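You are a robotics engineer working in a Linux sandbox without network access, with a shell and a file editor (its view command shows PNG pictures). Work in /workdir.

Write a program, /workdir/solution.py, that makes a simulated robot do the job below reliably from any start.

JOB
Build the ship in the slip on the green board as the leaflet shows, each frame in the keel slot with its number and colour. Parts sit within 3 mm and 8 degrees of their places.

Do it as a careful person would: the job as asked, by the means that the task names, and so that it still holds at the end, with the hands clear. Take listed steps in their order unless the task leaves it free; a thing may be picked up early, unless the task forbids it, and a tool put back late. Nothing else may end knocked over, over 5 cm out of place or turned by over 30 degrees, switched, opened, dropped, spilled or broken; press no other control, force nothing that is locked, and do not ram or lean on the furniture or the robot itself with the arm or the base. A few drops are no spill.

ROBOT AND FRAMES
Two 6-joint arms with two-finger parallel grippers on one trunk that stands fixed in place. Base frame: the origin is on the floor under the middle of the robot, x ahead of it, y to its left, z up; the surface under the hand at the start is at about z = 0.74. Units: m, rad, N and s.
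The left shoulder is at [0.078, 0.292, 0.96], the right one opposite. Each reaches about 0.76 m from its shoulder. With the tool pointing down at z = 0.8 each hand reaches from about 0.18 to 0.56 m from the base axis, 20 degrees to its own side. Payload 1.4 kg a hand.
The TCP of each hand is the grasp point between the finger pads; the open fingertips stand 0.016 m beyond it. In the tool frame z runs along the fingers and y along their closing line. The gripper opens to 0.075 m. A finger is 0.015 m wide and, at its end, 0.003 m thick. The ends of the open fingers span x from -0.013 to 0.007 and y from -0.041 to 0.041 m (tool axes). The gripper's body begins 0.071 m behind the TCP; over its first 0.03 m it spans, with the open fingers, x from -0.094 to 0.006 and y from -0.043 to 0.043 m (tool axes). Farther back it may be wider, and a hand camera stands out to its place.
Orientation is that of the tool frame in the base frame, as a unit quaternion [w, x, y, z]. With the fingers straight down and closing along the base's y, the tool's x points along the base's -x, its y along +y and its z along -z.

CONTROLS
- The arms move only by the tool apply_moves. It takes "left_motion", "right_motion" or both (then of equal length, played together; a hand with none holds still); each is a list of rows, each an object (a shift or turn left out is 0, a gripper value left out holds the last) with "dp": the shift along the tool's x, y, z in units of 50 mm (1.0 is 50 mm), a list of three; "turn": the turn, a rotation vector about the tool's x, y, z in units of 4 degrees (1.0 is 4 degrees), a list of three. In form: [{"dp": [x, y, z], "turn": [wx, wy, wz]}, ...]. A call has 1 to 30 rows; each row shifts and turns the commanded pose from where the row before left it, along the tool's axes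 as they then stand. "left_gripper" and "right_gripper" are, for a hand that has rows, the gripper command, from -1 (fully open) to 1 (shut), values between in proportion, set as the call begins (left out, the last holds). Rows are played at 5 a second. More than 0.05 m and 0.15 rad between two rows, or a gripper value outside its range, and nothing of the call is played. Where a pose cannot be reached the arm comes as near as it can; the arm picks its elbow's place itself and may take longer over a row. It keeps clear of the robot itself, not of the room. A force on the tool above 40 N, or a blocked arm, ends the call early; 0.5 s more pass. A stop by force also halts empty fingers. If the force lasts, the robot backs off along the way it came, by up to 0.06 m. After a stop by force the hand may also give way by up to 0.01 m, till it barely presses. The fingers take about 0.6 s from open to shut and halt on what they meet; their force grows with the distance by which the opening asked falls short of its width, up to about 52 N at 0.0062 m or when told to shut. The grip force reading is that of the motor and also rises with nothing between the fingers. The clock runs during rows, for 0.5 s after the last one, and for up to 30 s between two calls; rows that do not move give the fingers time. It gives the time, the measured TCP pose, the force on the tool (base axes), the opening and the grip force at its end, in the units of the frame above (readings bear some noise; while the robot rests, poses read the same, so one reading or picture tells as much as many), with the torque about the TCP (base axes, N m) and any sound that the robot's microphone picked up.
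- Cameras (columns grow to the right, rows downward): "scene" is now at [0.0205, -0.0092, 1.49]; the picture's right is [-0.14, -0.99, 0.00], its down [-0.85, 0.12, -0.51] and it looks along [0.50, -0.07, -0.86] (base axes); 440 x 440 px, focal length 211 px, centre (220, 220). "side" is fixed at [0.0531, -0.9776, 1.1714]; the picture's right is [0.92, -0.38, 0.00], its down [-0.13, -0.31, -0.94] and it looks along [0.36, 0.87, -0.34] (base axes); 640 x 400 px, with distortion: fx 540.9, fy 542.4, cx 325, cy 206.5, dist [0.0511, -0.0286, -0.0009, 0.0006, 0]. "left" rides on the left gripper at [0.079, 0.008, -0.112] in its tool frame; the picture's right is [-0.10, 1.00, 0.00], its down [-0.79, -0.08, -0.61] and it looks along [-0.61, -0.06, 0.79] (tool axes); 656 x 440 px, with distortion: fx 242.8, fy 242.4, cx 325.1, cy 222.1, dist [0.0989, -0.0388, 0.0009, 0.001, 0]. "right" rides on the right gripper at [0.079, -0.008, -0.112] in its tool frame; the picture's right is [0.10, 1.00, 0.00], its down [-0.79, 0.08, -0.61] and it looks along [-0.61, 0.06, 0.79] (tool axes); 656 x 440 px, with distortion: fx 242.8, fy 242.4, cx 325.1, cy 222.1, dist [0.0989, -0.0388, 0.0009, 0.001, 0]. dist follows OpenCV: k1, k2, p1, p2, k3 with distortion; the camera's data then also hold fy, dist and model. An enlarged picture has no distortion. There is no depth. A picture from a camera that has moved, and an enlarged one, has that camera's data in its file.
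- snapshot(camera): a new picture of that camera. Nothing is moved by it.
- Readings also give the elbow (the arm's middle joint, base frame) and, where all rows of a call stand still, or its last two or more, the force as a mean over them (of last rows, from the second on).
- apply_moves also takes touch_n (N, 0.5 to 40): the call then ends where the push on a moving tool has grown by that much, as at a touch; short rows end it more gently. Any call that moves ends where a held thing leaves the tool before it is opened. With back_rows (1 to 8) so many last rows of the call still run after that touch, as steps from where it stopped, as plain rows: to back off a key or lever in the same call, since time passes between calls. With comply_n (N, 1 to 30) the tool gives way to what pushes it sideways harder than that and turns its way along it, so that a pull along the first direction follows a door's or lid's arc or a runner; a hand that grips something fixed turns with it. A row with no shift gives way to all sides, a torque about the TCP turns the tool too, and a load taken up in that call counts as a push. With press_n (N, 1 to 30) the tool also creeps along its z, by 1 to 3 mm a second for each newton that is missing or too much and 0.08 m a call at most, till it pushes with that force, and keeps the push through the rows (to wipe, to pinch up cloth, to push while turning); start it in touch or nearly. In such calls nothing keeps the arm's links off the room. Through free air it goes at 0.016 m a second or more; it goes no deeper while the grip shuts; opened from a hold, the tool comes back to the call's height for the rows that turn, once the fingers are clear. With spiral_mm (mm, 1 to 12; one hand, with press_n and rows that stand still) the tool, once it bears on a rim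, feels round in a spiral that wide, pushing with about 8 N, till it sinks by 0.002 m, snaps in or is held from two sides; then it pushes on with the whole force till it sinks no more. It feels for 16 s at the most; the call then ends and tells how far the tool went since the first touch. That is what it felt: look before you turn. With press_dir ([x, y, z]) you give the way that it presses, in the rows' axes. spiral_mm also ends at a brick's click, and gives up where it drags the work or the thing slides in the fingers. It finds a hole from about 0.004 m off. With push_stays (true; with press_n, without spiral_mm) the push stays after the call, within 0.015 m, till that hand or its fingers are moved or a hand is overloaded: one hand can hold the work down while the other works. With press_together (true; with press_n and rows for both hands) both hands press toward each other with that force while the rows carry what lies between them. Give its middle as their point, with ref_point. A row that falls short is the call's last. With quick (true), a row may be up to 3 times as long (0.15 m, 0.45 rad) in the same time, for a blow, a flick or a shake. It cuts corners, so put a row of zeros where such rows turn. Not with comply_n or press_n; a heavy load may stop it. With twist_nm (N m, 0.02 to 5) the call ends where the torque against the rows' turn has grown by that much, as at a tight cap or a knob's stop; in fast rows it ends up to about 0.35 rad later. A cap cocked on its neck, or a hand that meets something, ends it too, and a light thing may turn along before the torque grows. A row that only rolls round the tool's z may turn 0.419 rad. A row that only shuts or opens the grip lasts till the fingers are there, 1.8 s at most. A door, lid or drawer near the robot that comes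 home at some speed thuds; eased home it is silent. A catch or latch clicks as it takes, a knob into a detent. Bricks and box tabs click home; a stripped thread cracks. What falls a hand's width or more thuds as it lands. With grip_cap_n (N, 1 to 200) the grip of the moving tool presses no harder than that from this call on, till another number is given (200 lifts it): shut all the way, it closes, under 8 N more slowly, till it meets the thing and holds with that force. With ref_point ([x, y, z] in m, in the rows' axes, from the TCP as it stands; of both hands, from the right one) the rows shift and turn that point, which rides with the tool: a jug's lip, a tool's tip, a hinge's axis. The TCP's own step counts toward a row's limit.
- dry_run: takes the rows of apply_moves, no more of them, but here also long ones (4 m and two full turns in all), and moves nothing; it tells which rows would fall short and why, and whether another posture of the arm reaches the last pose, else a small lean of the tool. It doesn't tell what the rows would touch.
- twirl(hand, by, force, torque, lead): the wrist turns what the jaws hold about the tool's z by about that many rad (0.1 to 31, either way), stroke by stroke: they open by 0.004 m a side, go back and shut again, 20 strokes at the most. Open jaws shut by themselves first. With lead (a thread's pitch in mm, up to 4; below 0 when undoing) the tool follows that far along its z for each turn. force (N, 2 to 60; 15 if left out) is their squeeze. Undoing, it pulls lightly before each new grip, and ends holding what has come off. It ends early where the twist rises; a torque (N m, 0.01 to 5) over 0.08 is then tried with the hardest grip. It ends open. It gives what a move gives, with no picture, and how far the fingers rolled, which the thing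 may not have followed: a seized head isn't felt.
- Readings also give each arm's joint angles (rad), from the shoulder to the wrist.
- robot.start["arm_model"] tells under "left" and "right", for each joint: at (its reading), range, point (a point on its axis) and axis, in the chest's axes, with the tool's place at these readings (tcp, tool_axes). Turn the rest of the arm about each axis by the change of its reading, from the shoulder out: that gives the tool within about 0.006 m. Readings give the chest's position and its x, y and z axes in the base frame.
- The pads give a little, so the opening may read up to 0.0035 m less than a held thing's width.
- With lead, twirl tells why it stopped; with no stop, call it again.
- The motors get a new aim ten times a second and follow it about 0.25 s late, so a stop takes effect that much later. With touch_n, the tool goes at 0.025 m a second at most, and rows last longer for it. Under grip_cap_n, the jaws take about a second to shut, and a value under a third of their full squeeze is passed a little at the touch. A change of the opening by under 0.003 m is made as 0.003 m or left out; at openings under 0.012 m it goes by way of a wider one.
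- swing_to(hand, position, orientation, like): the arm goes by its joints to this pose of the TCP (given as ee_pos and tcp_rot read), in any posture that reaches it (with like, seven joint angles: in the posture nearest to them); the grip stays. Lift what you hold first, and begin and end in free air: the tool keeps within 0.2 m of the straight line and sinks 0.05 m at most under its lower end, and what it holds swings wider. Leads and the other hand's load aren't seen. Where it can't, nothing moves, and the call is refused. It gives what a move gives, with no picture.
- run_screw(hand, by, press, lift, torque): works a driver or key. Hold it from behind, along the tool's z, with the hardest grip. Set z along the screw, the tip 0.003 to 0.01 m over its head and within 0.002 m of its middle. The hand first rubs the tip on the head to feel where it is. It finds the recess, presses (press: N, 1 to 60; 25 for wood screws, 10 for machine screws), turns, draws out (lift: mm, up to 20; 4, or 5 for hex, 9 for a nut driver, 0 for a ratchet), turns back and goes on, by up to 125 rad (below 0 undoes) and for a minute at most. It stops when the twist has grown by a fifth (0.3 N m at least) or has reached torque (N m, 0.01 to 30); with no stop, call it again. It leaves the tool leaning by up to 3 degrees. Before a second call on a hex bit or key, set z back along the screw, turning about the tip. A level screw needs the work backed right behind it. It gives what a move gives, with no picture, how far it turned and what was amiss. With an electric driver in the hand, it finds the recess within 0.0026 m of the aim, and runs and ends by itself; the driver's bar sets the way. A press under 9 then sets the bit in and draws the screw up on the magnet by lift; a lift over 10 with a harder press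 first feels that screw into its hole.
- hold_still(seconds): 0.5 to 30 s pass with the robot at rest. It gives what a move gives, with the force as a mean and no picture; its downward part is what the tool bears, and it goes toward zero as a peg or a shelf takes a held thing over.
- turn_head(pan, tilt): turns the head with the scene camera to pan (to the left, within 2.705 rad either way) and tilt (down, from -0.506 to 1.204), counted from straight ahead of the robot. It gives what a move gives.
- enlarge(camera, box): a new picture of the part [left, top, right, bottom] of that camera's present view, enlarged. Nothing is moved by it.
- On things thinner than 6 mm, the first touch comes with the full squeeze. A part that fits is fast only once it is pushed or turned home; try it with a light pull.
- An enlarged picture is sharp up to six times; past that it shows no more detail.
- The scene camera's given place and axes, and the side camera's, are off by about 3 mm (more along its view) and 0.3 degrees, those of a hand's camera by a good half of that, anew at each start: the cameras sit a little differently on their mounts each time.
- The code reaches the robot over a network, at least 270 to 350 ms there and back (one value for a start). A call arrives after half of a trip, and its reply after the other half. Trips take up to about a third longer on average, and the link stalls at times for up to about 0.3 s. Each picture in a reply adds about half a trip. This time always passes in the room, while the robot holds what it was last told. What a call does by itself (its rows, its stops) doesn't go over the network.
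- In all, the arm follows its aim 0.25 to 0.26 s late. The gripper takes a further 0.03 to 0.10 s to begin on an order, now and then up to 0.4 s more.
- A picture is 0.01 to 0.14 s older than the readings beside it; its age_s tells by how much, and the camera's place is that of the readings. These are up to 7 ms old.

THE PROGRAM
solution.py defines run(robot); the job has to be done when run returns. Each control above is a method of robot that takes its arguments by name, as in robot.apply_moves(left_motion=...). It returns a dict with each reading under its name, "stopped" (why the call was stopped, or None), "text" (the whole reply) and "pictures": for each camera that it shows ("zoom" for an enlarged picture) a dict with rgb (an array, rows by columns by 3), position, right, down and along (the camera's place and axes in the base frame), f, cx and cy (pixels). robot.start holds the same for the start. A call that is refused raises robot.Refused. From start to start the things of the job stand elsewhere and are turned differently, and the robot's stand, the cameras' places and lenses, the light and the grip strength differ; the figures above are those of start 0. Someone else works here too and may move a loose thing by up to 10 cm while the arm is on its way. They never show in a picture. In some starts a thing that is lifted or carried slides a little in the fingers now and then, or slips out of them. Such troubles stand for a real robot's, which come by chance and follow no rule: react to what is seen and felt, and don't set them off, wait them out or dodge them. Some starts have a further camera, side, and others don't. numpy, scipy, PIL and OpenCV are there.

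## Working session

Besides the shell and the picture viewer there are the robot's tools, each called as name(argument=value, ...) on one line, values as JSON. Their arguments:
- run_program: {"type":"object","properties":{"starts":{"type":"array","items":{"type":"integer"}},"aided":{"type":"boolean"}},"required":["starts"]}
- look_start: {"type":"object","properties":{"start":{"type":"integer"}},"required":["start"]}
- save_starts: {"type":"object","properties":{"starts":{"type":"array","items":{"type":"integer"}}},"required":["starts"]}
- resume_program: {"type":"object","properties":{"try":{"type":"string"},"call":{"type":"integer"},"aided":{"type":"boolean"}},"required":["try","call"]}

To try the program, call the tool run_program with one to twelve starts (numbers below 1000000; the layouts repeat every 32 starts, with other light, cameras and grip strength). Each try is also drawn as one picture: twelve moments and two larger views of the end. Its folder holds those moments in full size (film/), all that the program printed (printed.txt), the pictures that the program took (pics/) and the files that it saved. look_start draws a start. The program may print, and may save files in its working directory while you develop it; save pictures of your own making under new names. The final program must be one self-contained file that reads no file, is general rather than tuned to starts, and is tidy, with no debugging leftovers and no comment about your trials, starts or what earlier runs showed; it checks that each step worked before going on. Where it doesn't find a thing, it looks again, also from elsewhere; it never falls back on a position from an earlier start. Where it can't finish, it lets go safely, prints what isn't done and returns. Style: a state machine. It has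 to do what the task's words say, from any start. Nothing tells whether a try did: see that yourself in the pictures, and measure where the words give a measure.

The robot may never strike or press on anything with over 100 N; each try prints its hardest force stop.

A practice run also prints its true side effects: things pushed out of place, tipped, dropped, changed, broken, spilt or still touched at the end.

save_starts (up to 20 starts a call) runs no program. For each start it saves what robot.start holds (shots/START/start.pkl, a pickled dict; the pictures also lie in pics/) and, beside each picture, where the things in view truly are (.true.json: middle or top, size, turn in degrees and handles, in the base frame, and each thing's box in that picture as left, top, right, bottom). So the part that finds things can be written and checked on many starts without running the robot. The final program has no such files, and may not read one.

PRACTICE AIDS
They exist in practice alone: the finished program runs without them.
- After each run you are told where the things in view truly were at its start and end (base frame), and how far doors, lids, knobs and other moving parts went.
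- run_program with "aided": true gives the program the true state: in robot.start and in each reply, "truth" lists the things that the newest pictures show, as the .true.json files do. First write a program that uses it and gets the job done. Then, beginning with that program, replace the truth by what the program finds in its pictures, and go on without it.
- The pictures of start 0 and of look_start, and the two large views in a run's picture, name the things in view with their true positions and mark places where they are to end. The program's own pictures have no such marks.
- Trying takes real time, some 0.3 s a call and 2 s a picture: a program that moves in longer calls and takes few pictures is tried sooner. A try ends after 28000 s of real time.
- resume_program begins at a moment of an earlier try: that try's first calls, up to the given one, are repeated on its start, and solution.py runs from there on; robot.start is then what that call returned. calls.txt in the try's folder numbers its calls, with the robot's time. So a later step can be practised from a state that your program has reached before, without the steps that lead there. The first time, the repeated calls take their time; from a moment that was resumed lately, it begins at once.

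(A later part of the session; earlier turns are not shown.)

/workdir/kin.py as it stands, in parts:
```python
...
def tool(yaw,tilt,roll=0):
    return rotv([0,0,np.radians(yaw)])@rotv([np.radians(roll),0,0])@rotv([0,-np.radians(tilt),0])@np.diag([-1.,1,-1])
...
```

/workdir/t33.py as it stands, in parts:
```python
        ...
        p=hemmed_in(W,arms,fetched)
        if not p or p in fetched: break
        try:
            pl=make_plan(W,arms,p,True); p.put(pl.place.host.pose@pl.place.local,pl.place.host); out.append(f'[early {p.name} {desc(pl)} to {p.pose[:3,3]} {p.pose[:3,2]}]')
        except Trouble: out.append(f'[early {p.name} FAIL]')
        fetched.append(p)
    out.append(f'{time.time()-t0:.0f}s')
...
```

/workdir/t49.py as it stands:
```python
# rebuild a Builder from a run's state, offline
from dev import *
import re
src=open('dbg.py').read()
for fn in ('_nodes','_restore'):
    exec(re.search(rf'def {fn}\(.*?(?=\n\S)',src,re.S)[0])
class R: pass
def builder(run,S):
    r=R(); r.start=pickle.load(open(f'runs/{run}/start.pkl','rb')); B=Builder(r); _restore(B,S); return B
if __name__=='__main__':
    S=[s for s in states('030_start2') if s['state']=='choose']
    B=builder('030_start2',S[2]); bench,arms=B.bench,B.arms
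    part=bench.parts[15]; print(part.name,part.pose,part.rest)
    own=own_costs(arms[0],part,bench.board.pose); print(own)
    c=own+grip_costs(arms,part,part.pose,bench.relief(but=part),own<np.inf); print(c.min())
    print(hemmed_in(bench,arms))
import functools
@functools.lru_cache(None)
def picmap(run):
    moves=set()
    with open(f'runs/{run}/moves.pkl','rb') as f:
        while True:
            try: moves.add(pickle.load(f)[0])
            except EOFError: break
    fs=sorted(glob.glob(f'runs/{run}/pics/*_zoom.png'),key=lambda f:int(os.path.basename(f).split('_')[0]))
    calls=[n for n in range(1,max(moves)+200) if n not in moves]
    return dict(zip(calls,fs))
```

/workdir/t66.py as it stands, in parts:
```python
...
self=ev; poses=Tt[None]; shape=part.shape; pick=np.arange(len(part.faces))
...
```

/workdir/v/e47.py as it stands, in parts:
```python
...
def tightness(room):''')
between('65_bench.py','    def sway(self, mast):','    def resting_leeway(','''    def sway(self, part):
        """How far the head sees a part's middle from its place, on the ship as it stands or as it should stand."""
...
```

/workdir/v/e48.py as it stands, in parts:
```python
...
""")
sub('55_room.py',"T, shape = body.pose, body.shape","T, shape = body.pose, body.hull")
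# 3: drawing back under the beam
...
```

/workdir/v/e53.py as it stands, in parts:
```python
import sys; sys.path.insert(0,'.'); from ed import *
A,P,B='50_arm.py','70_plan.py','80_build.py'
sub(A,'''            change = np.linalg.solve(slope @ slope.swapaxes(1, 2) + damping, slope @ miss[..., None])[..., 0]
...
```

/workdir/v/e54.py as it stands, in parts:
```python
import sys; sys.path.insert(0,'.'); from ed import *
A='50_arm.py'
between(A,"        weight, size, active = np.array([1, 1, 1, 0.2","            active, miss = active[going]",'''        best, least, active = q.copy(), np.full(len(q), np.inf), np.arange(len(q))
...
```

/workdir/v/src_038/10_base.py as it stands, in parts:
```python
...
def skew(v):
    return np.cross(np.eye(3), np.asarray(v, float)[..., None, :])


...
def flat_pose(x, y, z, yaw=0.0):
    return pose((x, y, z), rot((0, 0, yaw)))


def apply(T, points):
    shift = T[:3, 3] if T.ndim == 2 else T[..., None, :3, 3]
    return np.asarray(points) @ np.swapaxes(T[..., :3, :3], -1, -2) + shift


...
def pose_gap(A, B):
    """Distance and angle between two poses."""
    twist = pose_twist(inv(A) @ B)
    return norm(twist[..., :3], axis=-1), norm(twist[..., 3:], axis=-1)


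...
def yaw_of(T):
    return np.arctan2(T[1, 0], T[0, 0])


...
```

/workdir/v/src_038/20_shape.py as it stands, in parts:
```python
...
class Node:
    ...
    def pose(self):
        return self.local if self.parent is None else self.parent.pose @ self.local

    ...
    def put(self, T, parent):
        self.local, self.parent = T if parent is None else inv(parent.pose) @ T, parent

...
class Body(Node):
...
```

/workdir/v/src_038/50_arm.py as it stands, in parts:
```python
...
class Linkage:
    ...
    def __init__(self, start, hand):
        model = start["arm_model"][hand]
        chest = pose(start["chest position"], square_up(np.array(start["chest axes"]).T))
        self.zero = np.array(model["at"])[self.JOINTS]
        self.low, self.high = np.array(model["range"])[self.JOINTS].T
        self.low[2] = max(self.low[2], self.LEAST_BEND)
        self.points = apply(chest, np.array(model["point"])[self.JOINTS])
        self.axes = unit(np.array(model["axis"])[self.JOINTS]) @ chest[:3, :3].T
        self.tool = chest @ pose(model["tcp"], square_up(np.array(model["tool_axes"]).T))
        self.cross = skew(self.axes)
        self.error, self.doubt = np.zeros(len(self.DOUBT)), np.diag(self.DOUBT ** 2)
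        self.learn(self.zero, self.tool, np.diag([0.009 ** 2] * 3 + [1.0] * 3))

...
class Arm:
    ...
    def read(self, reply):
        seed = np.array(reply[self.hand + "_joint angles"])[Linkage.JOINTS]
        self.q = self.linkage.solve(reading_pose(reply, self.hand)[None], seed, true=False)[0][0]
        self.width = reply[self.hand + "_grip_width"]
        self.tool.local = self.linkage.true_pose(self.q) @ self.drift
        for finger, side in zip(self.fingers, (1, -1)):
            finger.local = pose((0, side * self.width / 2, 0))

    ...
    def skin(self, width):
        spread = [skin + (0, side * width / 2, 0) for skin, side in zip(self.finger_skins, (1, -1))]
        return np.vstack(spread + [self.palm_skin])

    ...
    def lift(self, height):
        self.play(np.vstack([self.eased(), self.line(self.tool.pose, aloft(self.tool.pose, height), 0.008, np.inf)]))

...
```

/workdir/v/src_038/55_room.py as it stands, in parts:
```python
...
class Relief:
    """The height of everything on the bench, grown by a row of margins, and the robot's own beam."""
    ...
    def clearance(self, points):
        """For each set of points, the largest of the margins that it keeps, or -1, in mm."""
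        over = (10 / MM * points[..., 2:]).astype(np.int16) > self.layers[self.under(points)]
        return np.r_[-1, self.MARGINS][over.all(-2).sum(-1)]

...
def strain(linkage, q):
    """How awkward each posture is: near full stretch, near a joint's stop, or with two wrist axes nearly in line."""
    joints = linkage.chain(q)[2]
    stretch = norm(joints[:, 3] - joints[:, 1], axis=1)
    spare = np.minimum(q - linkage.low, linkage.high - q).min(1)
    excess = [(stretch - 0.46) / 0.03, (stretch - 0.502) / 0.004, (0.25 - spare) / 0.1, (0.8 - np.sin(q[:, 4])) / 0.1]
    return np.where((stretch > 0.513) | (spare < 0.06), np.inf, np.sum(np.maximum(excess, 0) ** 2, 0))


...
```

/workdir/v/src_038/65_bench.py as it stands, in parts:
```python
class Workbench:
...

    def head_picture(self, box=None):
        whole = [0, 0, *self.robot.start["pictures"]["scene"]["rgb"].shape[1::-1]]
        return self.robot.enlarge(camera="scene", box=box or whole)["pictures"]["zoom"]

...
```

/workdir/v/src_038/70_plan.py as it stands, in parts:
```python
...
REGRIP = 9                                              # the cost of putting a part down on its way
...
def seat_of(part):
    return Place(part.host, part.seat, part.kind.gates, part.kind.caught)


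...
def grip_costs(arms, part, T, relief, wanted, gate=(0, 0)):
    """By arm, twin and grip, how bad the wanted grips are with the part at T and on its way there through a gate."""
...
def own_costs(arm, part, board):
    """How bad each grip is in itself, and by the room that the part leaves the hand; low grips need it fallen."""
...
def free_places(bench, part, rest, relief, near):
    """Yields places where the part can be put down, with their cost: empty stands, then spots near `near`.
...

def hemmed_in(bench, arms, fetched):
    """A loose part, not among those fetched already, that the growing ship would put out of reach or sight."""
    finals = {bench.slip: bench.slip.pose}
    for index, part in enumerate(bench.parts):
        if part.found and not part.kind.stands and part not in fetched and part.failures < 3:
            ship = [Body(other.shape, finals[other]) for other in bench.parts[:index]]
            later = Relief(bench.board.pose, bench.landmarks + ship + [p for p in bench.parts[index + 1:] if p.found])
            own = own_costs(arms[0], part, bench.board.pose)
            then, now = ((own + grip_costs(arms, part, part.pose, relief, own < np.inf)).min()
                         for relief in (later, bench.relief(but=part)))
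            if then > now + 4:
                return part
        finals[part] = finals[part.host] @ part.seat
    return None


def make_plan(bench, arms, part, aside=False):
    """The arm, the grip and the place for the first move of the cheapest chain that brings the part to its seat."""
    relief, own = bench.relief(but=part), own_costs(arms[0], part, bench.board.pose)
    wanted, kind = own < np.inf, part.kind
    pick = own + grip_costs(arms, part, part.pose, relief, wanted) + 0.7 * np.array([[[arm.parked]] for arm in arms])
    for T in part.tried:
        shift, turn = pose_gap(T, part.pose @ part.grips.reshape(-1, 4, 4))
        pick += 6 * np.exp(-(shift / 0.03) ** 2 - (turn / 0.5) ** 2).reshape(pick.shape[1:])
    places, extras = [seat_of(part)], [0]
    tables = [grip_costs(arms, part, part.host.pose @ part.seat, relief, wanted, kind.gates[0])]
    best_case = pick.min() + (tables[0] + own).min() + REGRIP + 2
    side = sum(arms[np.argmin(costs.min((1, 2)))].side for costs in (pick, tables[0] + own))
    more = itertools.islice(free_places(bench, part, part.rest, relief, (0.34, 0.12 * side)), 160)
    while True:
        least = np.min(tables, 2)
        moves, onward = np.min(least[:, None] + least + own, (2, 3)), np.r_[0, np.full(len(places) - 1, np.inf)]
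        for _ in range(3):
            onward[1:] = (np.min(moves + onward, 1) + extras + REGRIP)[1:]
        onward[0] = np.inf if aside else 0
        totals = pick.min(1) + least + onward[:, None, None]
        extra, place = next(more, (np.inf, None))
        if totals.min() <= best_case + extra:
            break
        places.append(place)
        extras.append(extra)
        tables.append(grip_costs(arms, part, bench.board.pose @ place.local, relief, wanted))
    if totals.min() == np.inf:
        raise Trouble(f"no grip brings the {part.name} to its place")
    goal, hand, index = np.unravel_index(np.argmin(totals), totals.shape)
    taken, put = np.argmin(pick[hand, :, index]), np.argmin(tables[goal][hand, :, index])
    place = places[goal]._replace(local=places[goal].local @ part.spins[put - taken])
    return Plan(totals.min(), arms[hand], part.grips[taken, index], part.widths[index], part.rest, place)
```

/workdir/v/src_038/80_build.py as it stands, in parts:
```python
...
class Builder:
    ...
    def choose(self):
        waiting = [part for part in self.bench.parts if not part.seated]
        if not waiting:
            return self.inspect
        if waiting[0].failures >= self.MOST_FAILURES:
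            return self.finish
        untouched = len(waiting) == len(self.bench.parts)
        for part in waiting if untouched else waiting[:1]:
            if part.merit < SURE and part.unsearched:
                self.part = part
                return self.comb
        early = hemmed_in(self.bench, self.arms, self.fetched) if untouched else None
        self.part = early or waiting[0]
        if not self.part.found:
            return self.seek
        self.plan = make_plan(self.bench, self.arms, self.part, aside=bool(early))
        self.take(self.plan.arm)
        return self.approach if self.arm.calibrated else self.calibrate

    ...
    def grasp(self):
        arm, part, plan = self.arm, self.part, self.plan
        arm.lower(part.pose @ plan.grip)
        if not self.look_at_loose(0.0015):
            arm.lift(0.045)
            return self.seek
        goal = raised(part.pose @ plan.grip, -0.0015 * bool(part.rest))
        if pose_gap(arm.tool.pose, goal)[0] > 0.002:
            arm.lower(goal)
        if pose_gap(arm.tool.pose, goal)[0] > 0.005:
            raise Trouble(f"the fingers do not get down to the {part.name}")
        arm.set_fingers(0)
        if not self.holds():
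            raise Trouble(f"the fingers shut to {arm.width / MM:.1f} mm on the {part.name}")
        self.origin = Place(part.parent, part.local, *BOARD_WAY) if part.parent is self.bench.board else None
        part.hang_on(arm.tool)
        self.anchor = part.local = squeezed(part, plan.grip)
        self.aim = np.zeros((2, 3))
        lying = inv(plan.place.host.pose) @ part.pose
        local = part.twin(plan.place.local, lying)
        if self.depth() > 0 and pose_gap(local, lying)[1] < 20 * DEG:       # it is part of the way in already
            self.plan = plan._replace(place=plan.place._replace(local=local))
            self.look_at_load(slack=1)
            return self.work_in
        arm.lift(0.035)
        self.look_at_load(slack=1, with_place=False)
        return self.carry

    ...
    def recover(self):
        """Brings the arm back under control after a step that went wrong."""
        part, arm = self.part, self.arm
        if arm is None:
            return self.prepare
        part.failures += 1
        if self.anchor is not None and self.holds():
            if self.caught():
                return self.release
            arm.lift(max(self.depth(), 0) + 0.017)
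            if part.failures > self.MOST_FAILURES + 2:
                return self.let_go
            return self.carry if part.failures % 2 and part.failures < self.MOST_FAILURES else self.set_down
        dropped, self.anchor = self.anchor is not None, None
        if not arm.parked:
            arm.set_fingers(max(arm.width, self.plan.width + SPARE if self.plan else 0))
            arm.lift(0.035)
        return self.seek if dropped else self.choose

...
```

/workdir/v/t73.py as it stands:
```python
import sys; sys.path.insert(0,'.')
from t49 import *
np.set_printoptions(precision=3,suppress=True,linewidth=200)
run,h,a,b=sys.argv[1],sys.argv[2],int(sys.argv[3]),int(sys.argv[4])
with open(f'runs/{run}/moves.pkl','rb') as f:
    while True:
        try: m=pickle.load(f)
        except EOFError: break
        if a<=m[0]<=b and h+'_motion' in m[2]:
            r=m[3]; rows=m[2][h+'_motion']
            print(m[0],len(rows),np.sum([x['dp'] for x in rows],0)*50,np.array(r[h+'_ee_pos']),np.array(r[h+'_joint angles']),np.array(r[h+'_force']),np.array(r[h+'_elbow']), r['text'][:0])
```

```bash
cd /workdir && sed -n 150,315p src/30_kit.py
```

```text
def palm_shape():
    """The gripper behind its fingers, with the camera on its rod, in the tool's axes."""
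    shape = Shape().box((-94, 6), (-48, 48), (-86, -62), STEEL).box((-96, -72), (-14, 14), (-108, -86), STEEL)
    shape.lathe([(0, -195), (30, -195), (30, -86), (0, -86)], STEEL, (-44, 0), 10)
    return shape.box((-15, 68), (-10, 10), (-126, -118), STEEL).box((66, 100), (-21, 21), (-138, -104), STEEL).done()


def shelf_shape():
    """The beam that carries the robot's arms, in the base frame."""
    return Shape().box((-140, 164), (-437, 437), (818, 860), RUBBER).done()


# How each kind of part is handled, in mm and degrees.
#   spots    points in the part where the pads may close on it
#   widths   the part's width between the pads, for each direction of the tool in which it may be taken
#   lean     the tool's best lean, and how far from it the part is still handled well
#   turns    how many turns about its z leave the part looking the same
#   ends     the y of the two ends that have to find their way in, or 0 for a short part
#   gates    heights of the leading and the trailing end over the seat, from clear of it to home
#   caught   the height under which the seat guides the part by itself
#   play     shifts and turns by which it can move in its seat
#   falls    turns about x and y that lay it on a side, each with its width along that axis where it is then taken
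#   catches  points at which the fingertips can take it when it lies on a side
#   stands   where on the board it is kept, if it has a stand
Kind = namedtuple("Kind", "spots widths lean turns ends gates caught play falls catches stands", defaults=[{}, (), ()])
ALL_ROUND, HOME = dict.fromkeys(range(0, 360, 15), 15), (-2, -2)
KEEL = Kind([(0, y, 49) for y in (0, -15, 15, -45, 45)], {90: 5, 270: 5}, (5, 20), 1, (-128, 128),
            [(19, 32), (6, 19), (3, 5), HOME], 8, (0.2, 0.4, 0.2, 0.05, 1, 0.05),
            {(0, 90): 9.6, (0, -90): 9.6}, [(0, y, z) for z in (67.5, 69.5, 71.5) for y in (-15, 15)], [KEEL_STAND])
DECK_WAY = [(12.5, 21), (3.5, 12.5), (1.5, 3), HOME], 6, (0.3, 0.4, 0.3, 0.1, 1, 0.2)
AFT_DECK = Kind([(0, -39, 16.5)], ALL_ROUND, (10, 13), 1, (-64, 56), *DECK_WAY)
FORE_DECK = Kind([(0, -7, 16.5)], ALL_ROUND, (10, 13), 1, (-60, 60), *DECK_WAY)
BOX_WAY = [(12.5, 12.5), (3.5, 3.5), HOME], 6, (0.3, 0.3, 0.3, 0.3, 0.3, 1)
HOUSE = Kind([(0, 0, 23)], {0: 50, 90: 34}, (10, 20), 2, (0, 0), *BOX_WAY, {(86, 0): 34, (0, 86): 50}, [(0, 0, 20)])
GRATING = Kind([(0, 0, 20)], {0: 30}, (5, 20), 4, (0, 0), *BOX_WAY, {(90, 0): 30}, [(0, 0, 16)])
PEG_WAY = [(8.5, 8.5), (0, 0), HOME], 2.5, (0.4, 0.4, 0.3, 1, 1, 0)
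CASK = Kind([(0, 0, 16.5)], {0: 14}, (10, 20), 24, (0, 0), *PEG_WAY, {(90, 0): 14}, [(0, 0, z) for z in (11, 13, 15)])
CAPSTAN = Kind([(0, 0, 17)], {0: 17}, (10, 20), 24, (0, 0), *PEG_WAY, {(90, 0): 17}, [(0, 0, 17)])
MAST = Kind([(0, 0, 116)], {0: 5}, (10, 20), 24, (0, 0), [(19.5, 19.5), (10.5, 10.5), HOME], 11, (0.3, 0.3, 0.3, 1, 1, 0),
            {(87.2, 0): 5}, [(0, 0, 114)], MAST_STANDS)
LEANS, LOW_LEANS = np.arange(-42, 61, 7), (-32, -26, -12, 0, 15, 30, 34, 37, 40, 43, 48)
PAD = np.array([-1, 0, 9]) * MM                          # the middle of the pads, in the tool's axes
FINGERTIP = finger_shape(1).points * (1, 0, 1)
SHELF = shelf_shape()


def frame_kind(number):
    w = FRAME_WIDTH[number] / 2
    spots = [(side * x, 0, 40) for x in (14, 17, 20, 23) for side in (-1, 1) if x < w - 4]
    horns = [(side * (w - 1.7), 0, z) for z in (52.5, 54.5, 56.5) for side in (-1, 1)]
    return Kind(spots, {0: 5, 180: 5}, (25, 20), 1, (0, 0), [(50, 50), (34, 34), (17, 17), HOME], 16,
                (0.3, 0.3, 0.3, 1, 1, 3), {(90, 0): 3.4, (-90, 0): 3.4}, horns, RACKS)


class Part(Body):
    """A part of the kit. It is to end at `seat` on its `host`."""

    def __init__(self, name, kind, shape, host, seat):
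        super().__init__(shape, pose())
        self.name, self.kind, self.host = name, kind, host
        self.seat = pose(np.array(seat) * MM)
        self.seated, self.failures = False, 0
        self.astray = False                 # it was dropped or moved, and may lie anyhow on top of other things
        self.merit = 0                      # how well the pictures bear out where it is thought to be
        self.unsearched = []                # areas of the board where a hand's camera is still to look for it
        self.tried = []                     # poses of the tool in which it has been reached for
        self.skin = shape.skin(0.006)
        if kind is MAST:                    # a thin pole would pass between the points of a hand's skin
            self.hull = Shape().lathe([(0, 0), (12, 0), (12, 141), (0, 141)], SPAR).done()
        self.surface, self.faces = shape.surface(norm(shape.high - shape.low) / 28)
        self.round, self.long, self.is_frame = kind.turns > 4, any(kind.ends), kind.stands is RACKS
        self.stubby = self.round and not kind.stands
        self.size = norm((shape.high - shape.low)[:2])
        self.falls = np.array([(0, 0, 0)] + [(*fall, 0) for fall in kind.falls]) * DEG
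        self.rests = self.resting(self.falls)
        self.spins = pose(turn=rot(np.outer(np.arange(kind.turns) * 2 * np.pi / kind.turns, (0, 0, 1))))
        grips, self.widths, self.dislikes, self.grip_rests = map(np.array, zip(*self.standing_grips(), *self.low_grips()))
        self.grips = self.spins[:, None] @ grips        # for each grip, all the twins that the part's symmetry gives

    def resting(self, turns):
        """Poses on a level floor, for the part turned by so much."""
        tipped, shape = rot(turns), self.shape
        lowest = (shape.points @ tipped[:, 2].T).min(0)
        return pose(-(tipped @ shape.middle) * (1, 1, 0) - np.outer(lowest, (0, 0, 1)), tipped)

    def standing_grips(self):
        """Yields the grips for the upright part: the tool's pose, the width, how bad it is, and the rest it is for."""
        spots, (best, span) = np.array(self.kind.spots) * MM, self.kind.lean
        for spot, (yaw, width), lean in itertools.product(spots, self.kind.widths.items(), LEANS):
            dislike = ((lean - best) / span) ** 2 + 3 * (lean > 52) + norm(spot - spots[0]) / 0.03
            yield pose(spot, tool_turn(yaw * DEG, lean * DEG)) @ pose(-PAD), width * MM, dislike, 0

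    def low_grips(self):
        """The same for the part on a side: the fingers close along the axis of its fall, with their tips low."""
        catches = np.reshape(self.kind.catches, (-1, 3)) * MM
        for rest, (fall, width) in enumerate(self.kind.falls.items(), 1):
            yaws = np.arctan2(fall[1], fall[0]) + np.array([-0.5, 0.5]) * np.pi
            for catch, yaw, lean, lift in itertools.product(catches, yaws, LOW_LEANS, (0, 0.0015)):
                turn = tool_turn(yaw, lean * DEG)
                tips = FINGERTIP @ turn.T
                tip = np.r_[tips[tips[:, 2] < tips[:, 2].min() + 0.0005, :2].mean(0), tips[:, 2].min()]
                x, y, z = apply(self.rests[rest], catch)
                grip = inv(self.rests[rest]) @ pose((x, y, max(z - 0.006, 0.0013) + lift) - tip, turn)
                yield grip, width * MM, 5 + 1500 * (catch[2] - catches[0, 2]) + 4500 * lift, rest

    @property
    def found(self):
        return bool(self.merit > 0)

    @property
    def middle(self):
        return apply(self.pose, self.shape.middle)

    @property
    def rest(self):
        """Which of its rests the part is nearest to; 0 is upright."""
        return np.argmax((self.rests[:, None] @ self.spins)[..., 2, :3].dot(self.pose[2, :3]).max(1))

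    def twin(self, T, like):
        """Of the poses in which the part looks as it does at T, the one that is turned most like another."""
        yaw, step = yaw_of(inv(T) @ like), 2 * np.pi / self.kind.turns
        return T @ flat_pose(0, 0, 0, yaw if self.round else step * np.rint(yaw / step))

    def leeway(self, shift, turn, pivot, axes=np.eye(3)):
        """Like the plain leeway, but without the spin of a round part, which no picture shows."""
        return leeway(shift, turn, pivot, axes) * np.r_[1, 1, 1, 1, 1, not self.round][:, None]

    def slippage(self, scale):
        """How the held part may have moved between the pads.

        A frame that is held by its faces shows only its edge, which tells little: it is just let sink and swivel.
        """
        hand = inv(self.local)
        shift, turn = np.array([0.6, 0.25, 0.6]) * MM * scale, np.array([0.4, 1 + self.long, 0.6]) * DEG * scale
        if self.is_frame and abs(hand[1, 1]) > 0.9:
            shift, turn = shift * 0.7 / scale, turn / (scale ** 0.7, 1, scale ** 0.7)
        sinking = np.r_[0.0005 * (scale - 1) * self.pose[2, :3], 0, 0, 0]
        return np.c_[self.leeway(shift, turn, apply(hand, PAD), hand[:3, :3]), sinking]

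    def play(self):
        play = np.array(self.kind.play)
        return leeway(play[:3] * MM, play[3:] * DEG)

    def ends(self, grips):
        """The leading and the trailing end for each grip: the end on the camera's side leads."""
        ends = np.outer(self.kind.ends, (0, MM, 0))
        return np.where(grips[..., 1:2, :1] < 0, ends, ends[::-1])


def kit(slip):
    """All parts, in the leaflet's order."""
    keel = Part("keel", KEEL, keel_shape(), slip, (0, 0, GROOVE_FLOOR))
    frames = [Part(f"frame {n}", frame_kind(n), frame_shape(n), keel, (0, slot_y(n), 15.7)) for n in BANDS]
    aft = Part("aft deck", AFT_DECK, aft_deck_shape(), keel, (0, 79, DECK_LEVEL))
    fore = Part("fore deck", FORE_DECK, fore_deck_shape(), keel, (0, -75, DECK_LEVEL))
    return [keel, *frames, aft, fore,
            Part("deckhouse", HOUSE, house_shape(), aft, (0, 7, DECK_TOP)),
            Part("grating", GRATING, grating_shape(), fore, (0, 29, DECK_TOP)),
            Part("far cask", CASK, cask_shape(), aft, (25, -53, DECK_TOP)),
            Part("near cask", CASK, cask_shape(), aft, (-25, -53, DECK_TOP)),
            Part("capstan", CAPSTAN, capstan_shape(), fore, (0, -37, DECK_TOP)),
            Part("aft mast", MAST, mast_shape(), aft, (0, -39, DECK_TOP)),
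            Part("fore mast", MAST, mast_shape(), fore, (0, -7, DECK_TOP))]
```

```bash
cd /workdir && awk '/\[485 /{f=1} f' runs/038_start75/log.txt | cut -c1-170 | head -40; python3 v/t73.py 038_start75 right 480 505 | cut -c1-200
```

```text
[485 t=1125 real=2256 cpu=241] check aft deck
   f207 v1 tool[-0.1 -0.3  0.9][ 0.2  0.2 -0.3] st 0.09/810 | keel 0.15/29 [ 0.1 -0.3 -0. ][ 0.  2. -0.] | aft deck 0.11/432 [ 0.2 -0.7  1.3][-1.7 -0.3  0.3]
   f208 v2 tool[-1.  -0.9 -5.9][-0.5  0.4 -0.1] st 0.11/1766 | cam 0.03/5 [-0.4  0.1  0. ][0.  0.  0.1] | keel 0.02/28 [-0.1  0.1  0. ][ 0.  -1.3  0. ] | aft deck 0.11/40
   EXC Trouble('the right camera does not make out the board')
[487 t=1125 real=2263 cpu=244] recover aft deck
   STOP stopped in row 14 (right hand): the force on the tool passed its limit at 40 N (the readings are from after the stop); the commanded pose is now the measured one
   EXC Trouble('the right arm was stopped: stopped in row 14 (right hand): the force on the tool passed its limit at 40 N (the readings are from after the stop); the comm
[489 t=1134 real=2269 cpu=244] recover aft deck
   STOP stopped in row 12 (right hand): the force on the tool passed its limit at 40 N (the readings are from after the stop); the commanded pose is now the measured one
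   EXC Trouble('the right arm was stopped: stopped in row 12 (right hand): the force on the tool passed its limit at 40 N (the readings are from after the stop); the comm
[491 t=1139 real=2283 cpu=244] recover aft deck
   STOP stopped in row 12 (right hand): the force on the tool passed its limit at 40 N (the readings are from after the stop); the commanded pose is now the measured one
   EXC Trouble('the right arm was stopped: stopped in row 12 (right hand): the force on the tool passed its limit at 40 N (the readings are from after the stop); the comm
[493 t=1144 real=2295 cpu=244] recover aft deck
   STOP stopped in row 9 (right hand): the force on the tool passed its limit at 40 N (the readings are from after the stop); the commanded pose is now the measured one
   EXC Trouble('the right arm was stopped: stopped in row 9 (right hand): the force on the tool passed its limit at 40 N (the readings are from after the stop); the comma
[495 t=1148 real=2303 cpu=244] recover aft deck
   STOP stopped in row 10 (right hand): the force on the tool passed its limit at 40 N (the readings are from after the stop); the commanded pose is now the measured one
   EXC Trouble('the right arm was stopped: stopped in row 10 (right hand): the force on the tool passed its limit at 40 N (the readings are from after the stop); the comm
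[497 t=1153 real=2310 cpu=244] recover aft deck
   STOP stopped in row 14 (right hand): the force on the tool passed its limit at 40 N (the readings are from after the stop); the commanded pose is now the measured one
   EXC Trouble('the right arm was stopped: stopped in row 14 (right hand): the force on the tool passed its limit at 40 N (the readings are from after the stop); the comm
[499 t=1158 real=2315 cpu=244] recover aft deck
   STOP stopped in row 16 (right hand): the force on the tool passed its limit at 40 N (the readings are from after the stop); the commanded pose is now the measured one
   EXC Trouble('the right arm was stopped: stopped in row 16 (right hand): the force on the tool passed its limit at 40 N (the readings are from after the stop); the comm
[501 t=1164 real=2319 cpu=244] recover aft deck
   STOP stopped in row 13 (right hand): the force on the tool passed its limit at 40 N (the readings are from after the stop); the commanded pose is now the measured one
   EXC Trouble('the right arm was stopped: stopped in row 13 (right hand): the force on the tool passed its limit at 40 N (the readings are from after the stop); the comm
[503 t=1169 real=2327 cpu=244] recover aft deck
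   STOP stopped in row 14 (right hand): the force on the tool passed its limit at 40 N (the readings are from after the stop); the commanded pose is now the measured one
   EXC Trouble('the right arm was stopped: stopped in row 14 (right hand): the force on the tool passed its limit at 40 N (the readings are from after the stop); the comm
[505 t=1174 real=2333 cpu=244] recover aft deck
   STOP stopped in row 14 (right hand): the force on the tool passed its limit at 40 N (the readings are from after the stop); the commanded pose is now the measured one
   EXC Trouble('the right arm was stopped: stopped in row 14 (right hand): the force on the tool passed its limit at 40 N (the readings are from after the stop); the comm
[507 t=1179 real=2339 cpu=244] recover aft deck
   STOP stopped in row 12 (right hand): the force on the tool passed its limit at 40 N (the readings are from after the stop); the commanded pose is now the measured one
   EXC Trouble('the right arm was stopped: stopped in row 12 (right hand): the force on the tool passed its limit at 40 N (the readings are from after the stop); the comm
[509 t=1184 real=2347 cpu=244] recover aft deck
   STOP stopped in row 20 (right hand): the force on the tool passed its limit at 40 N (the readings are from after the stop); the commanded pose is now the measured one
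   EXC Trouble('the right arm was stopped: stopped in row 20 (right hand): the force on the tool passed its limit at 40 N (the readings are from after the stop); the comm
480 2 [-0.6  0.9  0.2] [ 0.522 -0.032  0.854] [ 0.506  1.075  0.     0.689  1.157  1.295 -0.984] [2.  1.1 1.7] [ 0.28  -0.178  1.086] 
483 4 [-2.1 -2.5 -2.3] [ 0.523 -0.034  0.857] [ 0.503  1.073  0.     0.681  1.164  1.292 -0.984] [-8.  -3.7 -0.4] [ 0.281 -0.179  1.086] 
484 4 [0. 0. 0.] [ 0.524 -0.032  0.857] [ 0.504  1.077  0.     0.675  1.161  1.288 -0.988] [1.2 0.5 1.3] [ 0.281 -0.178  1.085] 
485 9 [-12.2  -2.8 -31.5] [ 0.539 -0.023  0.894] [ 0.503  1.091  0.     0.515  1.225  1.285 -0.997] [-7.9 -3.2 -2.8] [ 0.283 -0.178  1.082] 
488 4 [0. 0. 0.] [ 0.535 -0.026  0.885] [ 0.503  1.091  0.     0.543  1.223  1.283 -0.997] [-13.2  -6.5  -5.2] [ 0.283 -0.178  1.082] 
489 16 [-16.6 -11.3 -26.9] [ 0.54  -0.023  0.866] [ 0.501  1.133  0.     0.541  1.187  1.279 -1.   ] [7.1 3.1 0.2] [ 0.287 -0.175  1.072] 
490 4 [0. 0. 0.] [ 0.535 -0.027  0.855] [ 0.499  1.154  0.     0.536  1.208  1.279 -1.   ] [7.5 3.4 1.2] [ 0.289 -0.175  1.067] 
491 13 [ -5.4   3.8 -26.5] [ 0.534 -0.025  0.859] [ 0.501  1.136  0.     0.555  1.197  1.271 -0.998] [-5.5 -3.9 -3.8] [ 0.288 -0.175  1.071] 
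492 4 [0. 0. 0.] [ 0.538 -0.023  0.867] [ 0.497  1.141  0.     0.518  1.208  1.265 -1.   ] [4.6 3.7 0.4] [ 0.288 -0.176  1.07 ] 
493 15 [-18.   -6.2 -40.7] [ 0.535 -0.025  0.872] [ 0.496  1.115  0.     0.55   1.208  1.253 -1.004] [-3.6 -1.9  0.7] [ 0.286 -0.178  1.076] 
494 4 [0. 0. 0.] [ 0.537 -0.024  0.872] [ 0.496  1.129  0.     0.524  1.215  1.253 -1.004] [7.1 4.  2.4] [ 0.288 -0.177  1.073] 
495 11 [-14.9  -3.7 -33.3] [ 0.538 -0.022  0.879] [ 0.494  1.112  0.     0.529  1.208  1.246 -1.004] [-9.9 -5.2 -3.1] [ 0.286 -0.178  1.077] 
496 4 [0. 0. 0.] [ 0.536 -0.023  0.873] [ 0.494  1.124  0.     0.527  1.216  1.246 -1.004] [-3.  -1.4 -1.1] [ 0.287 -0.177  1.074] 
497 10 [-10.6   1.2 -28.6] [ 0.54  -0.02   0.887] [ 0.496  1.091  0.     0.545  1.189  1.244 -1.002] [ 4.7  2.6 -0.2] [ 0.284 -0.179  1.082] 
498 4 [0. 0. 0.] [ 0.543 -0.02   0.893] [ 0.492  1.084  0.     0.536  1.19   1.246 -1.002] [3.9 2.3 1.3] [ 0.283 -0.18   1.083] 
499 14 [-16.8  -5.8 -39. ] [ 0.548 -0.02   0.906] [ 0.489  1.056  0.     0.548  1.169  1.241 -1.005] [7.8 4.3 2.7] [ 0.281 -0.183  1.09 ] 
500 4 [0. 0. 0.] [ 0.544 -0.022  0.887] [ 0.489  1.093  0.     0.541  1.185  1.243 -1.005] [1.7 1.7 0. ] [ 0.285 -0.181  1.081] 
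501 18 [ -4.6   3.4 -18.1] [ 0.544 -0.021  0.885] [ 0.487  1.108  0.     0.52   1.194  1.232 -1.011] [ 0.  -0.3  0.8] [ 0.287 -0.18   1.078] 
502 4 [0. 0. 0.] [ 0.539 -0.023  0.873] [ 0.487  1.134  0.     0.51   1.216  1.232 -1.011] [ 4.8  1.4 -1.2] [ 0.289 -0.179  1.072] 
503 14 [ -7.3   4.2 -24.8] [ 0.547 -0.02   0.885] [ 0.482  1.093  0.     0.555  1.159  1.218 -1.014] [2.4 2.  0.4] [ 0.285 -0.182  1.082] 
504 4 [0. 0. 0.] [ 0.541 -0.023  0.874] [ 0.482  1.117  0.     0.545  1.189  1.218 -1.014] [8.5 4.3 0.6] [ 0.288 -0.181  1.076] 
505 14 [ -7.4   4.5 -25.1] [ 0.547 -0.019  0.891] [ 0.483  1.098  0.     0.525  1.178  1.215 -1.018] [-7.1 -2.9 -2.1] [ 0.286 -0.182  1.08 ] 
```

```bash
cd /workdir && cp -r src v/src_038b && cat > v/e55.py <<'EOF'
import sys; sys.path.insert(0,'.'); from ed import *
sub('30_kit.py','''    @property
    def rest(self):''','''    @property
    def final_pose(self):
        return (self.host.final_pose if isinstance(self.host, Part) else self.host.pose) @ self.seat

    @property
    def rest(self):''')
sub('65_bench.py','''    def head_picture(self, box=None):''','''    def relief_at_turn(self, part):
        """The relief as it will be when all parts before this one are in their seats."""
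        index = self.parts.index(part)
        ship = [Body(other.shape, other.final_pose) for other in self.parts[:index]]
        return Relief(self.board.pose, self.landmarks + ship + [other for other in self.parts[index + 1:] if other.found])

    def head_picture(self, box=None):''')
s=open('src/70_plan.py').read()
a=s.index('def hemmed_in'); b=s.index("    if totals.min() == np.inf:")
s=s[:a]+'''def hemmed_in(bench, arms, fetched):
    """A loose part that the growing ship would put out of reach or sight, or one that was fetched and still lies."""
    for part in bench.parts:
        if part.kind.stands or not part.found or part.failures >= 3 or fetched.count(part) >= 4:
            continue
        if part in fetched:
            if part.rest:
                return part
            continue
        own = own_costs(arms[0], part, bench.board.pose)
        then, now = ((own + grip_costs(arms, part, part.pose, relief, own < np.inf)).min()
                     for relief in (bench.relief_at_turn(part), bench.relief(but=part)))
        if then > now + 4:
            return part
    return None


def make_plan(bench, arms, part, early=False):
    """The arm, the grip and the place for the first move of the cheapest chain that brings the part to its seat.

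    If it is early for the part, the chain's last move has to wait for its turn, with the part upright till then.
    """
    relief, own = bench.relief(but=part), own_costs(arms[0], part, bench.board.pose)
    later = bench.relief_at_turn(part) if early else relief
    wanted, seat = own < np.inf, part.final_pose if early else part.host.pose @ part.seat
    pick = own + grip_costs(arms, part, part.pose, relief, wanted) + 0.7 * np.array([[[arm.parked]] for arm in arms])
    for T in part.tried:
        shift, turn = pose_gap(T, part.pose @ part.grips.reshape(-1, 4, 4))
        pick += 6 * np.exp(-(shift / 0.03) ** 2 - (turn / 0.5) ** 2).reshape(pick.shape[1:])
    places, extras, lasts = [seat_of(part)], [0], [np.inf]
    tables = [grip_costs(arms, part, seat, later, wanted, part.kind.gates[0])]
    best_case = pick.min() + (tables[0] + own).min() + REGRIP + 2
    side = sum(arms[np.argmin(costs.min((1, 2)))].side for costs in (pick, tables[0] + own))
    more = itertools.islice(free_places(bench, part, part.rest, relief, (0.34, 0.12 * side)), 160)
    while True:
        least = np.min(tables, 2)
        moves, onward = np.min(least[:, None] + least + own, (2, 3)), np.r_[0, np.full(len(places) - 1, np.inf)]
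        moves[:, 0] = lasts
        for _ in range(3):
            onward[1:] = (np.min(moves + onward, 1) + extras + REGRIP)[1:]
        onward[0] = np.inf if early else 0
        totals = pick.min(1) + least + onward[:, None, None]
        extra, place = next(more, (np.inf, None))
        if totals.min() <= best_case + extra:
            break
        T = bench.board.pose @ place.local
        places.append(place)
        extras.append(extra)
        tables.append(grip_costs(arms, part, T, relief, wanted))
        retaken = grip_costs(arms, part, T, later, wanted & (T[2, 2] > 0.9)) if early else tables[-1]
        lasts.append(np.min(retaken.min(1) + least[0] + own))
'''+s[b:]
open('src/70_plan.py','w').write(s)
sub('80_build.py','aside=bool(early)','early=bool(early)')
sub('80_build.py','''        if arm is None:
            return self.prepare
        part.failures += 1
''','''        if part:
            part.failures += 1
        if arm is None:
            return self.prepare
''')
sub('80_build.py','''            arm.lift(0.035)
        return self.seek if dropped''','''            if self.bench.relief().clearance(apply(arm.tool.pose, arm.skin(arm.width))) < 12:
                arm.lift(0.035)
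        return self.seek if dropped''')
sub('50_arm.py','''        self.cross = skew(self.axes)
''','''        self.cross = skew(self.axes)
        self.ease = 0.03 if hand == "left" else 0.017       # near full stretch, the right arm starts to shake sooner
''')
sub('55_room.py','''    excess = [(stretch - 0.46) / 0.03, (stretch - 0.502) / 0.004, (0.25 - spare) / 0.1, (0.8 - np.sin(q[:, 4])) / 0.1]
''','''    excess = [(stretch - 0.46) / linkage.ease, (stretch - 0.502) / 0.004,
              (0.25 - spare) / 0.1, (0.8 - np.sin(q[:, 4])) / 0.1]
''')
EOF
python3 v/e55.py && ./build.sh && cat dev.py | head -20
python3 - <<'EOF'
s=open('/workdir/t33.py').read()
s=s.replace("if not p or p in fetched: break","if not p: break")
s=s.replace("except Trouble: out.append(f'[early {p.name} FAIL]')\n        fetched.append(p)","except Trouble: out.append(f'[early {p.name} FAIL]'); p.failures=3\n        fetched.append(p)")
s=s.replace("pl=make_plan(W,arms,p,True); p.put(pl.place.host.pose@pl.place.local,pl.place.host);","pl=make_plan(W,arms,p,True); p.put(pl.place.host.pose@pl.place.local,pl.place.host)\n            if not p.rest: p.local=flat_pose(*p.local[:2,3],0,yaw_of(p.local))\n           ")
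open('/workdir/t33.py','w').write(s)
EOF
export OMP_NUM_THREADS=1; (timeout 500 python3 t33.py 24 > v/o1.txt 2>&1 &) ; timeout 500 python3 t33.py 11 3 14 > v/o2.txt 2>&1; cat v/o1.txt v/o2.txt
```

```text
2256 solution.py
import glob, json, pickle, sys, time, os
exec(compile(''.join(open(f).read() for f in sorted(glob.glob('/workdir/src/[0-8]*.py'))),'lib','exec'))
from mont import mont
np.set_printoptions(precision=2,suppress=True,linewidth=200)
def loadpic(f):
    d=json.load(open(f.replace('.png','.json'))); d['rgb']=cv2.imread(f)[:,:,::-1].copy()
    if 'dist' in d:
        K=np.array([[d['f'],0,d['cx']-.5],[0,d['fy'],d['cy']-.5],[0,0,1]]); K2=K.copy(); K2[1,1]=d['f']
        d['rgb']=cv2.undistort(d['rgb'],K,np.array(d['dist']),None,K2)
    return d
def overlay(view,fit,s=1.0,crop=None):
    im=cv2.resize(np.clip(view.rgb,0,255).astype(np.uint8)[:,:,::-1],None,fx=s,fy=s,interpolation=cv2.INTER_CUBIC)
    for m in fit.marks:
        if m.view is not view: continue
        for p,a in zip(view.project(apply(m.body.pose,m.own)),m.agreement()):
            c=(0,0,255) if a<0.4 else ((255,255,0) if m.printed else (255,0,0))
            x,y=np.rint((p+.5)*s-.5).astype(int); im[max(y,0):y+2,max(x,0):x+2]=c
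    if crop: im=im[int(crop[1]*s):int(crop[3]*s),int(crop[0]*s):int(crop[2]*s)]
    return im
def drawn(view,bodies):
11 15s [early near cask R20/42 to [ 0.34 -0.24  0.74] [0. 0. 1.]] 4s keel:R3/28 f1:L2/35 f2:L2/28 f3:L2/35 f4:L2/35 f5:L3/42 f6:L4/49 f7:L7/49 f8:L16/28>>R5/49 f9:L16/28>>R6/49 aft deck:R26/35>R9/28 fore deck:R2/14 deckhouse:R6/35 grating:R5/-7 far cask:R6/28 near cask:R5/21 capstan:R4/-0 aft mast:R3/35 fore mast:R3/28
3 11s 2s keel:R3/28 f1:L2/35 f2:L2/28 f3:L2/35 f4:L3/35 f5:L3/42 f6:L4/49 f7:L9/56 f8:L15/28>>R5/49 f9:R12/56 aft deck:R20/28>R6/28 fore deck:R2/14 deckhouse:R5/35 grating:R5/-14 far cask:R6/28 near cask:L11/42 capstan:R4/21 aft mast:R3/35 fore mast:R3/35
14 24s [early near cask L19/42 to [0.34 0.25 0.74] [0. 0. 1.]] 4s keel:L4/28 f1:L2/35 f2:L2/28 f3:L2/28 f4:L2/28 f5:L2/28 f6:L2/35 f7:L2/35 f8:L3/42 f9:L4/49 aft deck:R25/28>R8/35 fore deck:R5/21 deckhouse:L3/21 grating:R8/-28 far cask:L5/28 near cask:L4/21 capstan:R4/21 aft mast:R5/49 fore mast:R3/35
```

```bash
cd /workdir && grep -h "plan .* deck .* to keel" runs/03[4-8]_start*/log.txt | awk '{print $2,$4,$(NF-5),$(NF-4),$(NF-3),$(NF-2)}' | sed 's/\[.*//' | sort | uniq -c | sort -k2,2 -k3,3 | head -50; for r in runs/03[5-8]_start*; do grep -H "plan aft deck .*lean \(2[18]\|35\|4.\) to keel" $r/log.txt | cut -c1-120; done; sleep 45; cat v/o1.txt
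```

```text
      1 aft left to keel 
     41 aft right to keel 
     39 fore right to keel 
runs/035_start28/log.txt:   plan aft deck right cost 12.7 spot [  0.  -39.   16.5] lean 42 to keel [ 0.  79.  61.8]
runs/035_start29/log.txt:   plan aft deck right cost 5.9 spot [  0.  -39.   16.5] lean 28 to keel [ 0.  79.  61.8]
runs/035_start30/log.txt:   plan aft deck left cost 5.4 spot [  0.  -39.   16.5] lean 21 to keel [ 0.  79.  61.8]
runs/035_start31/log.txt:   plan aft deck right cost 5.0 spot [  0.  -39.   16.5] lean 21 to keel [ 0.  79.  61.8]
runs/035_start34/log.txt:   plan aft deck right cost 5.9 spot [  0.  -39.   16.5] lean 28 to keel [ 0.  79.  61.8]
runs/035_start42/log.txt:   plan aft deck right cost 8.1 spot [  0.  -39.   16.5] lean 28 to keel [ 0.  79.  61.8]
runs/035_start45/log.txt:   plan aft deck right cost 5.2 spot [  0.  -39.   16.5] lean 28 to keel [ 0.  79.  61.8]
runs/035_start55/log.txt:   plan aft deck right cost 5.8 spot [  0.  -39.   16.5] lean 21 to keel [ 0.  79.  61.8]
runs/035_start57/log.txt:   plan aft deck right cost 5.5 spot [  0.  -39.   16.5] lean 21 to keel [ 0.  79.  61.8]
runs/036_start65/log.txt:   plan aft deck right cost 24.1 spot [  0.  -39.   16.5] lean 49 to keel [ 0.  79.  61.8]
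runs/036_start66/log.txt:   plan aft deck right cost 8.8 spot [  0.  -39.   16.5] lean 28 to keel [ 0.  79.  61.8]
runs/036_start70/log.txt:   plan aft deck right cost 11.6 spot [  0.  -39.   16.5] lean 28 to keel [ 0.  79.  61.8]
runs/036_start77/log.txt:   plan aft deck right cost 5.2 spot [  0.  -39.   16.5] lean 28 to keel [ 0.  79.  61.8]
runs/036_start89/log.txt:   plan aft deck right cost 5.5 spot [  0.  -39.   16.5] lean 21 to keel [ 0.  79.  61.8]
runs/036_start92/log.txt:   plan aft deck right cost 9.9 spot [  0.  -39.   16.5] lean 35 to keel [ 0.  79.  61.8]
runs/036_start95/log.txt:   plan aft deck right cost 5.0 spot [  0.  -39.   16.5] lean 21 to keel [ 0.  79.  61.8]
runs/037_start87/log.txt:   plan aft deck right cost 5.7 spot [  0.  -39.   16.5] lean 21 to keel [ 0.  79.  61.8]
runs/037_start98/log.txt:   plan aft deck right cost 7.2 spot [  0.  -39.   16.5] lean 28 to keel [ 0.  79.  61.8]
runs/038_start130/log.txt:   plan aft deck right cost 6.0 spot [  0.  -39.   16.5] lean 28 to keel [ 0.  79.  61.8]
runs/038_start67/log.txt:   plan aft deck right cost 5.0 spot [  0.  -39.   16.5] lean 21 to keel [ 0.  79.  61.8]
runs/038_start74/log.txt:   plan aft deck right cost 7.9 spot [  0.  -39.   16.5] lean 28 to keel [ 0.  79.  61.8]
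runs/038_start78/log.txt:   plan aft deck right cost 5.8 spot [  0.  -39.   16.5] lean 28 to keel [ 0.  79.  61.8]
runs/038_start79/log.txt:   plan aft deck right cost 6.8 spot [  0.  -39.   16.5] lean 28 to keel [ 0.  79.  61.8]
runs/038_start82/log.txt:   plan aft deck right cost 8.4 spot [  0.  -39.   16.5] lean 28 to keel [ 0.  79.  61.8]
```

```bash
cd /workdir && export OMP_NUM_THREADS=1; timeout 400 python3 t33.py 2 23 25 > v/o2.txt 2>&1; cat v/o1.txt v/o2.txt
```

```text
24 192s [early near cask L64/-60 to [ 0.34 -0.01  0.75] [0. 1. 0.]] [early near cask L32/-47 to [0.32 0.08 0.74] [0. 0. 1.]] 186s keel:R1/7 f1:L4/21 f2:L2/28 f3:L3/14 f4:L2/28 f5:L4/21 f6:L2/28 f7:L6/28 f8:L2/35 f9:L4/42 aft deck:R2/14 fore deck:R2/7 deckhouse:R10/28 grating:R4/7 far cask:L5/28 near cask:R3/7 capstan:R8/-7 aft mast:R2/28 fore mast:R1/14
2 122s [early far cask R18/35 to [ 0.35 -0.2   0.74] [0. 0. 1.]] [early near cask R41/-53 to [ 0.34 -0.24  0.74] [0. 0. 1.]] 115s keel:R3/28 f1:L2/35 f2:L2/28 f3:L2/35 f4:L2/35 f5:L3/42 f6:L4/49 f7:L8/49 f8:L16/28>>R5/49 f9:R12/56 aft deck:R10/28 fore deck:R4/-0 deckhouse:L6/35 grating:R5/-14 far cask:R5/28 near cask:R4/21 capstan:R4/-0 aft mast:R3/35 fore mast:R3/35
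23 8s 2s keel:L2/21 f1:L2/28 f2:L2/28 f3:L2/28 f4:L2/28 f5:L2/28 f6:L2/28 f7:L2/28 f8:L2/35 f9:L3/42 aft deck:R5/28 fore deck:R2/14 deckhouse:L2/14 grating:R8/-21 far cask:L4/21 near cask:R5/28 capstan:R16/64 aft mast:R4/42 fore mast:R2/28
25 43s 2s keel:L2/21 f1:L2/28 f2:L2/28 f3:L2/21 f4:L2/28 f5:L2/28 f6:L2/28 f7:L2/28 f8:L2/35 f9:L3/42 aft deck:R5/28 fore deck:R2/14 deckhouse:R11/42 grating:R7/21 far cask:L4/21 near cask:L3/14 capstan:R39/56>R14/58 aft mast:R4/35 fore mast:R2/28
```

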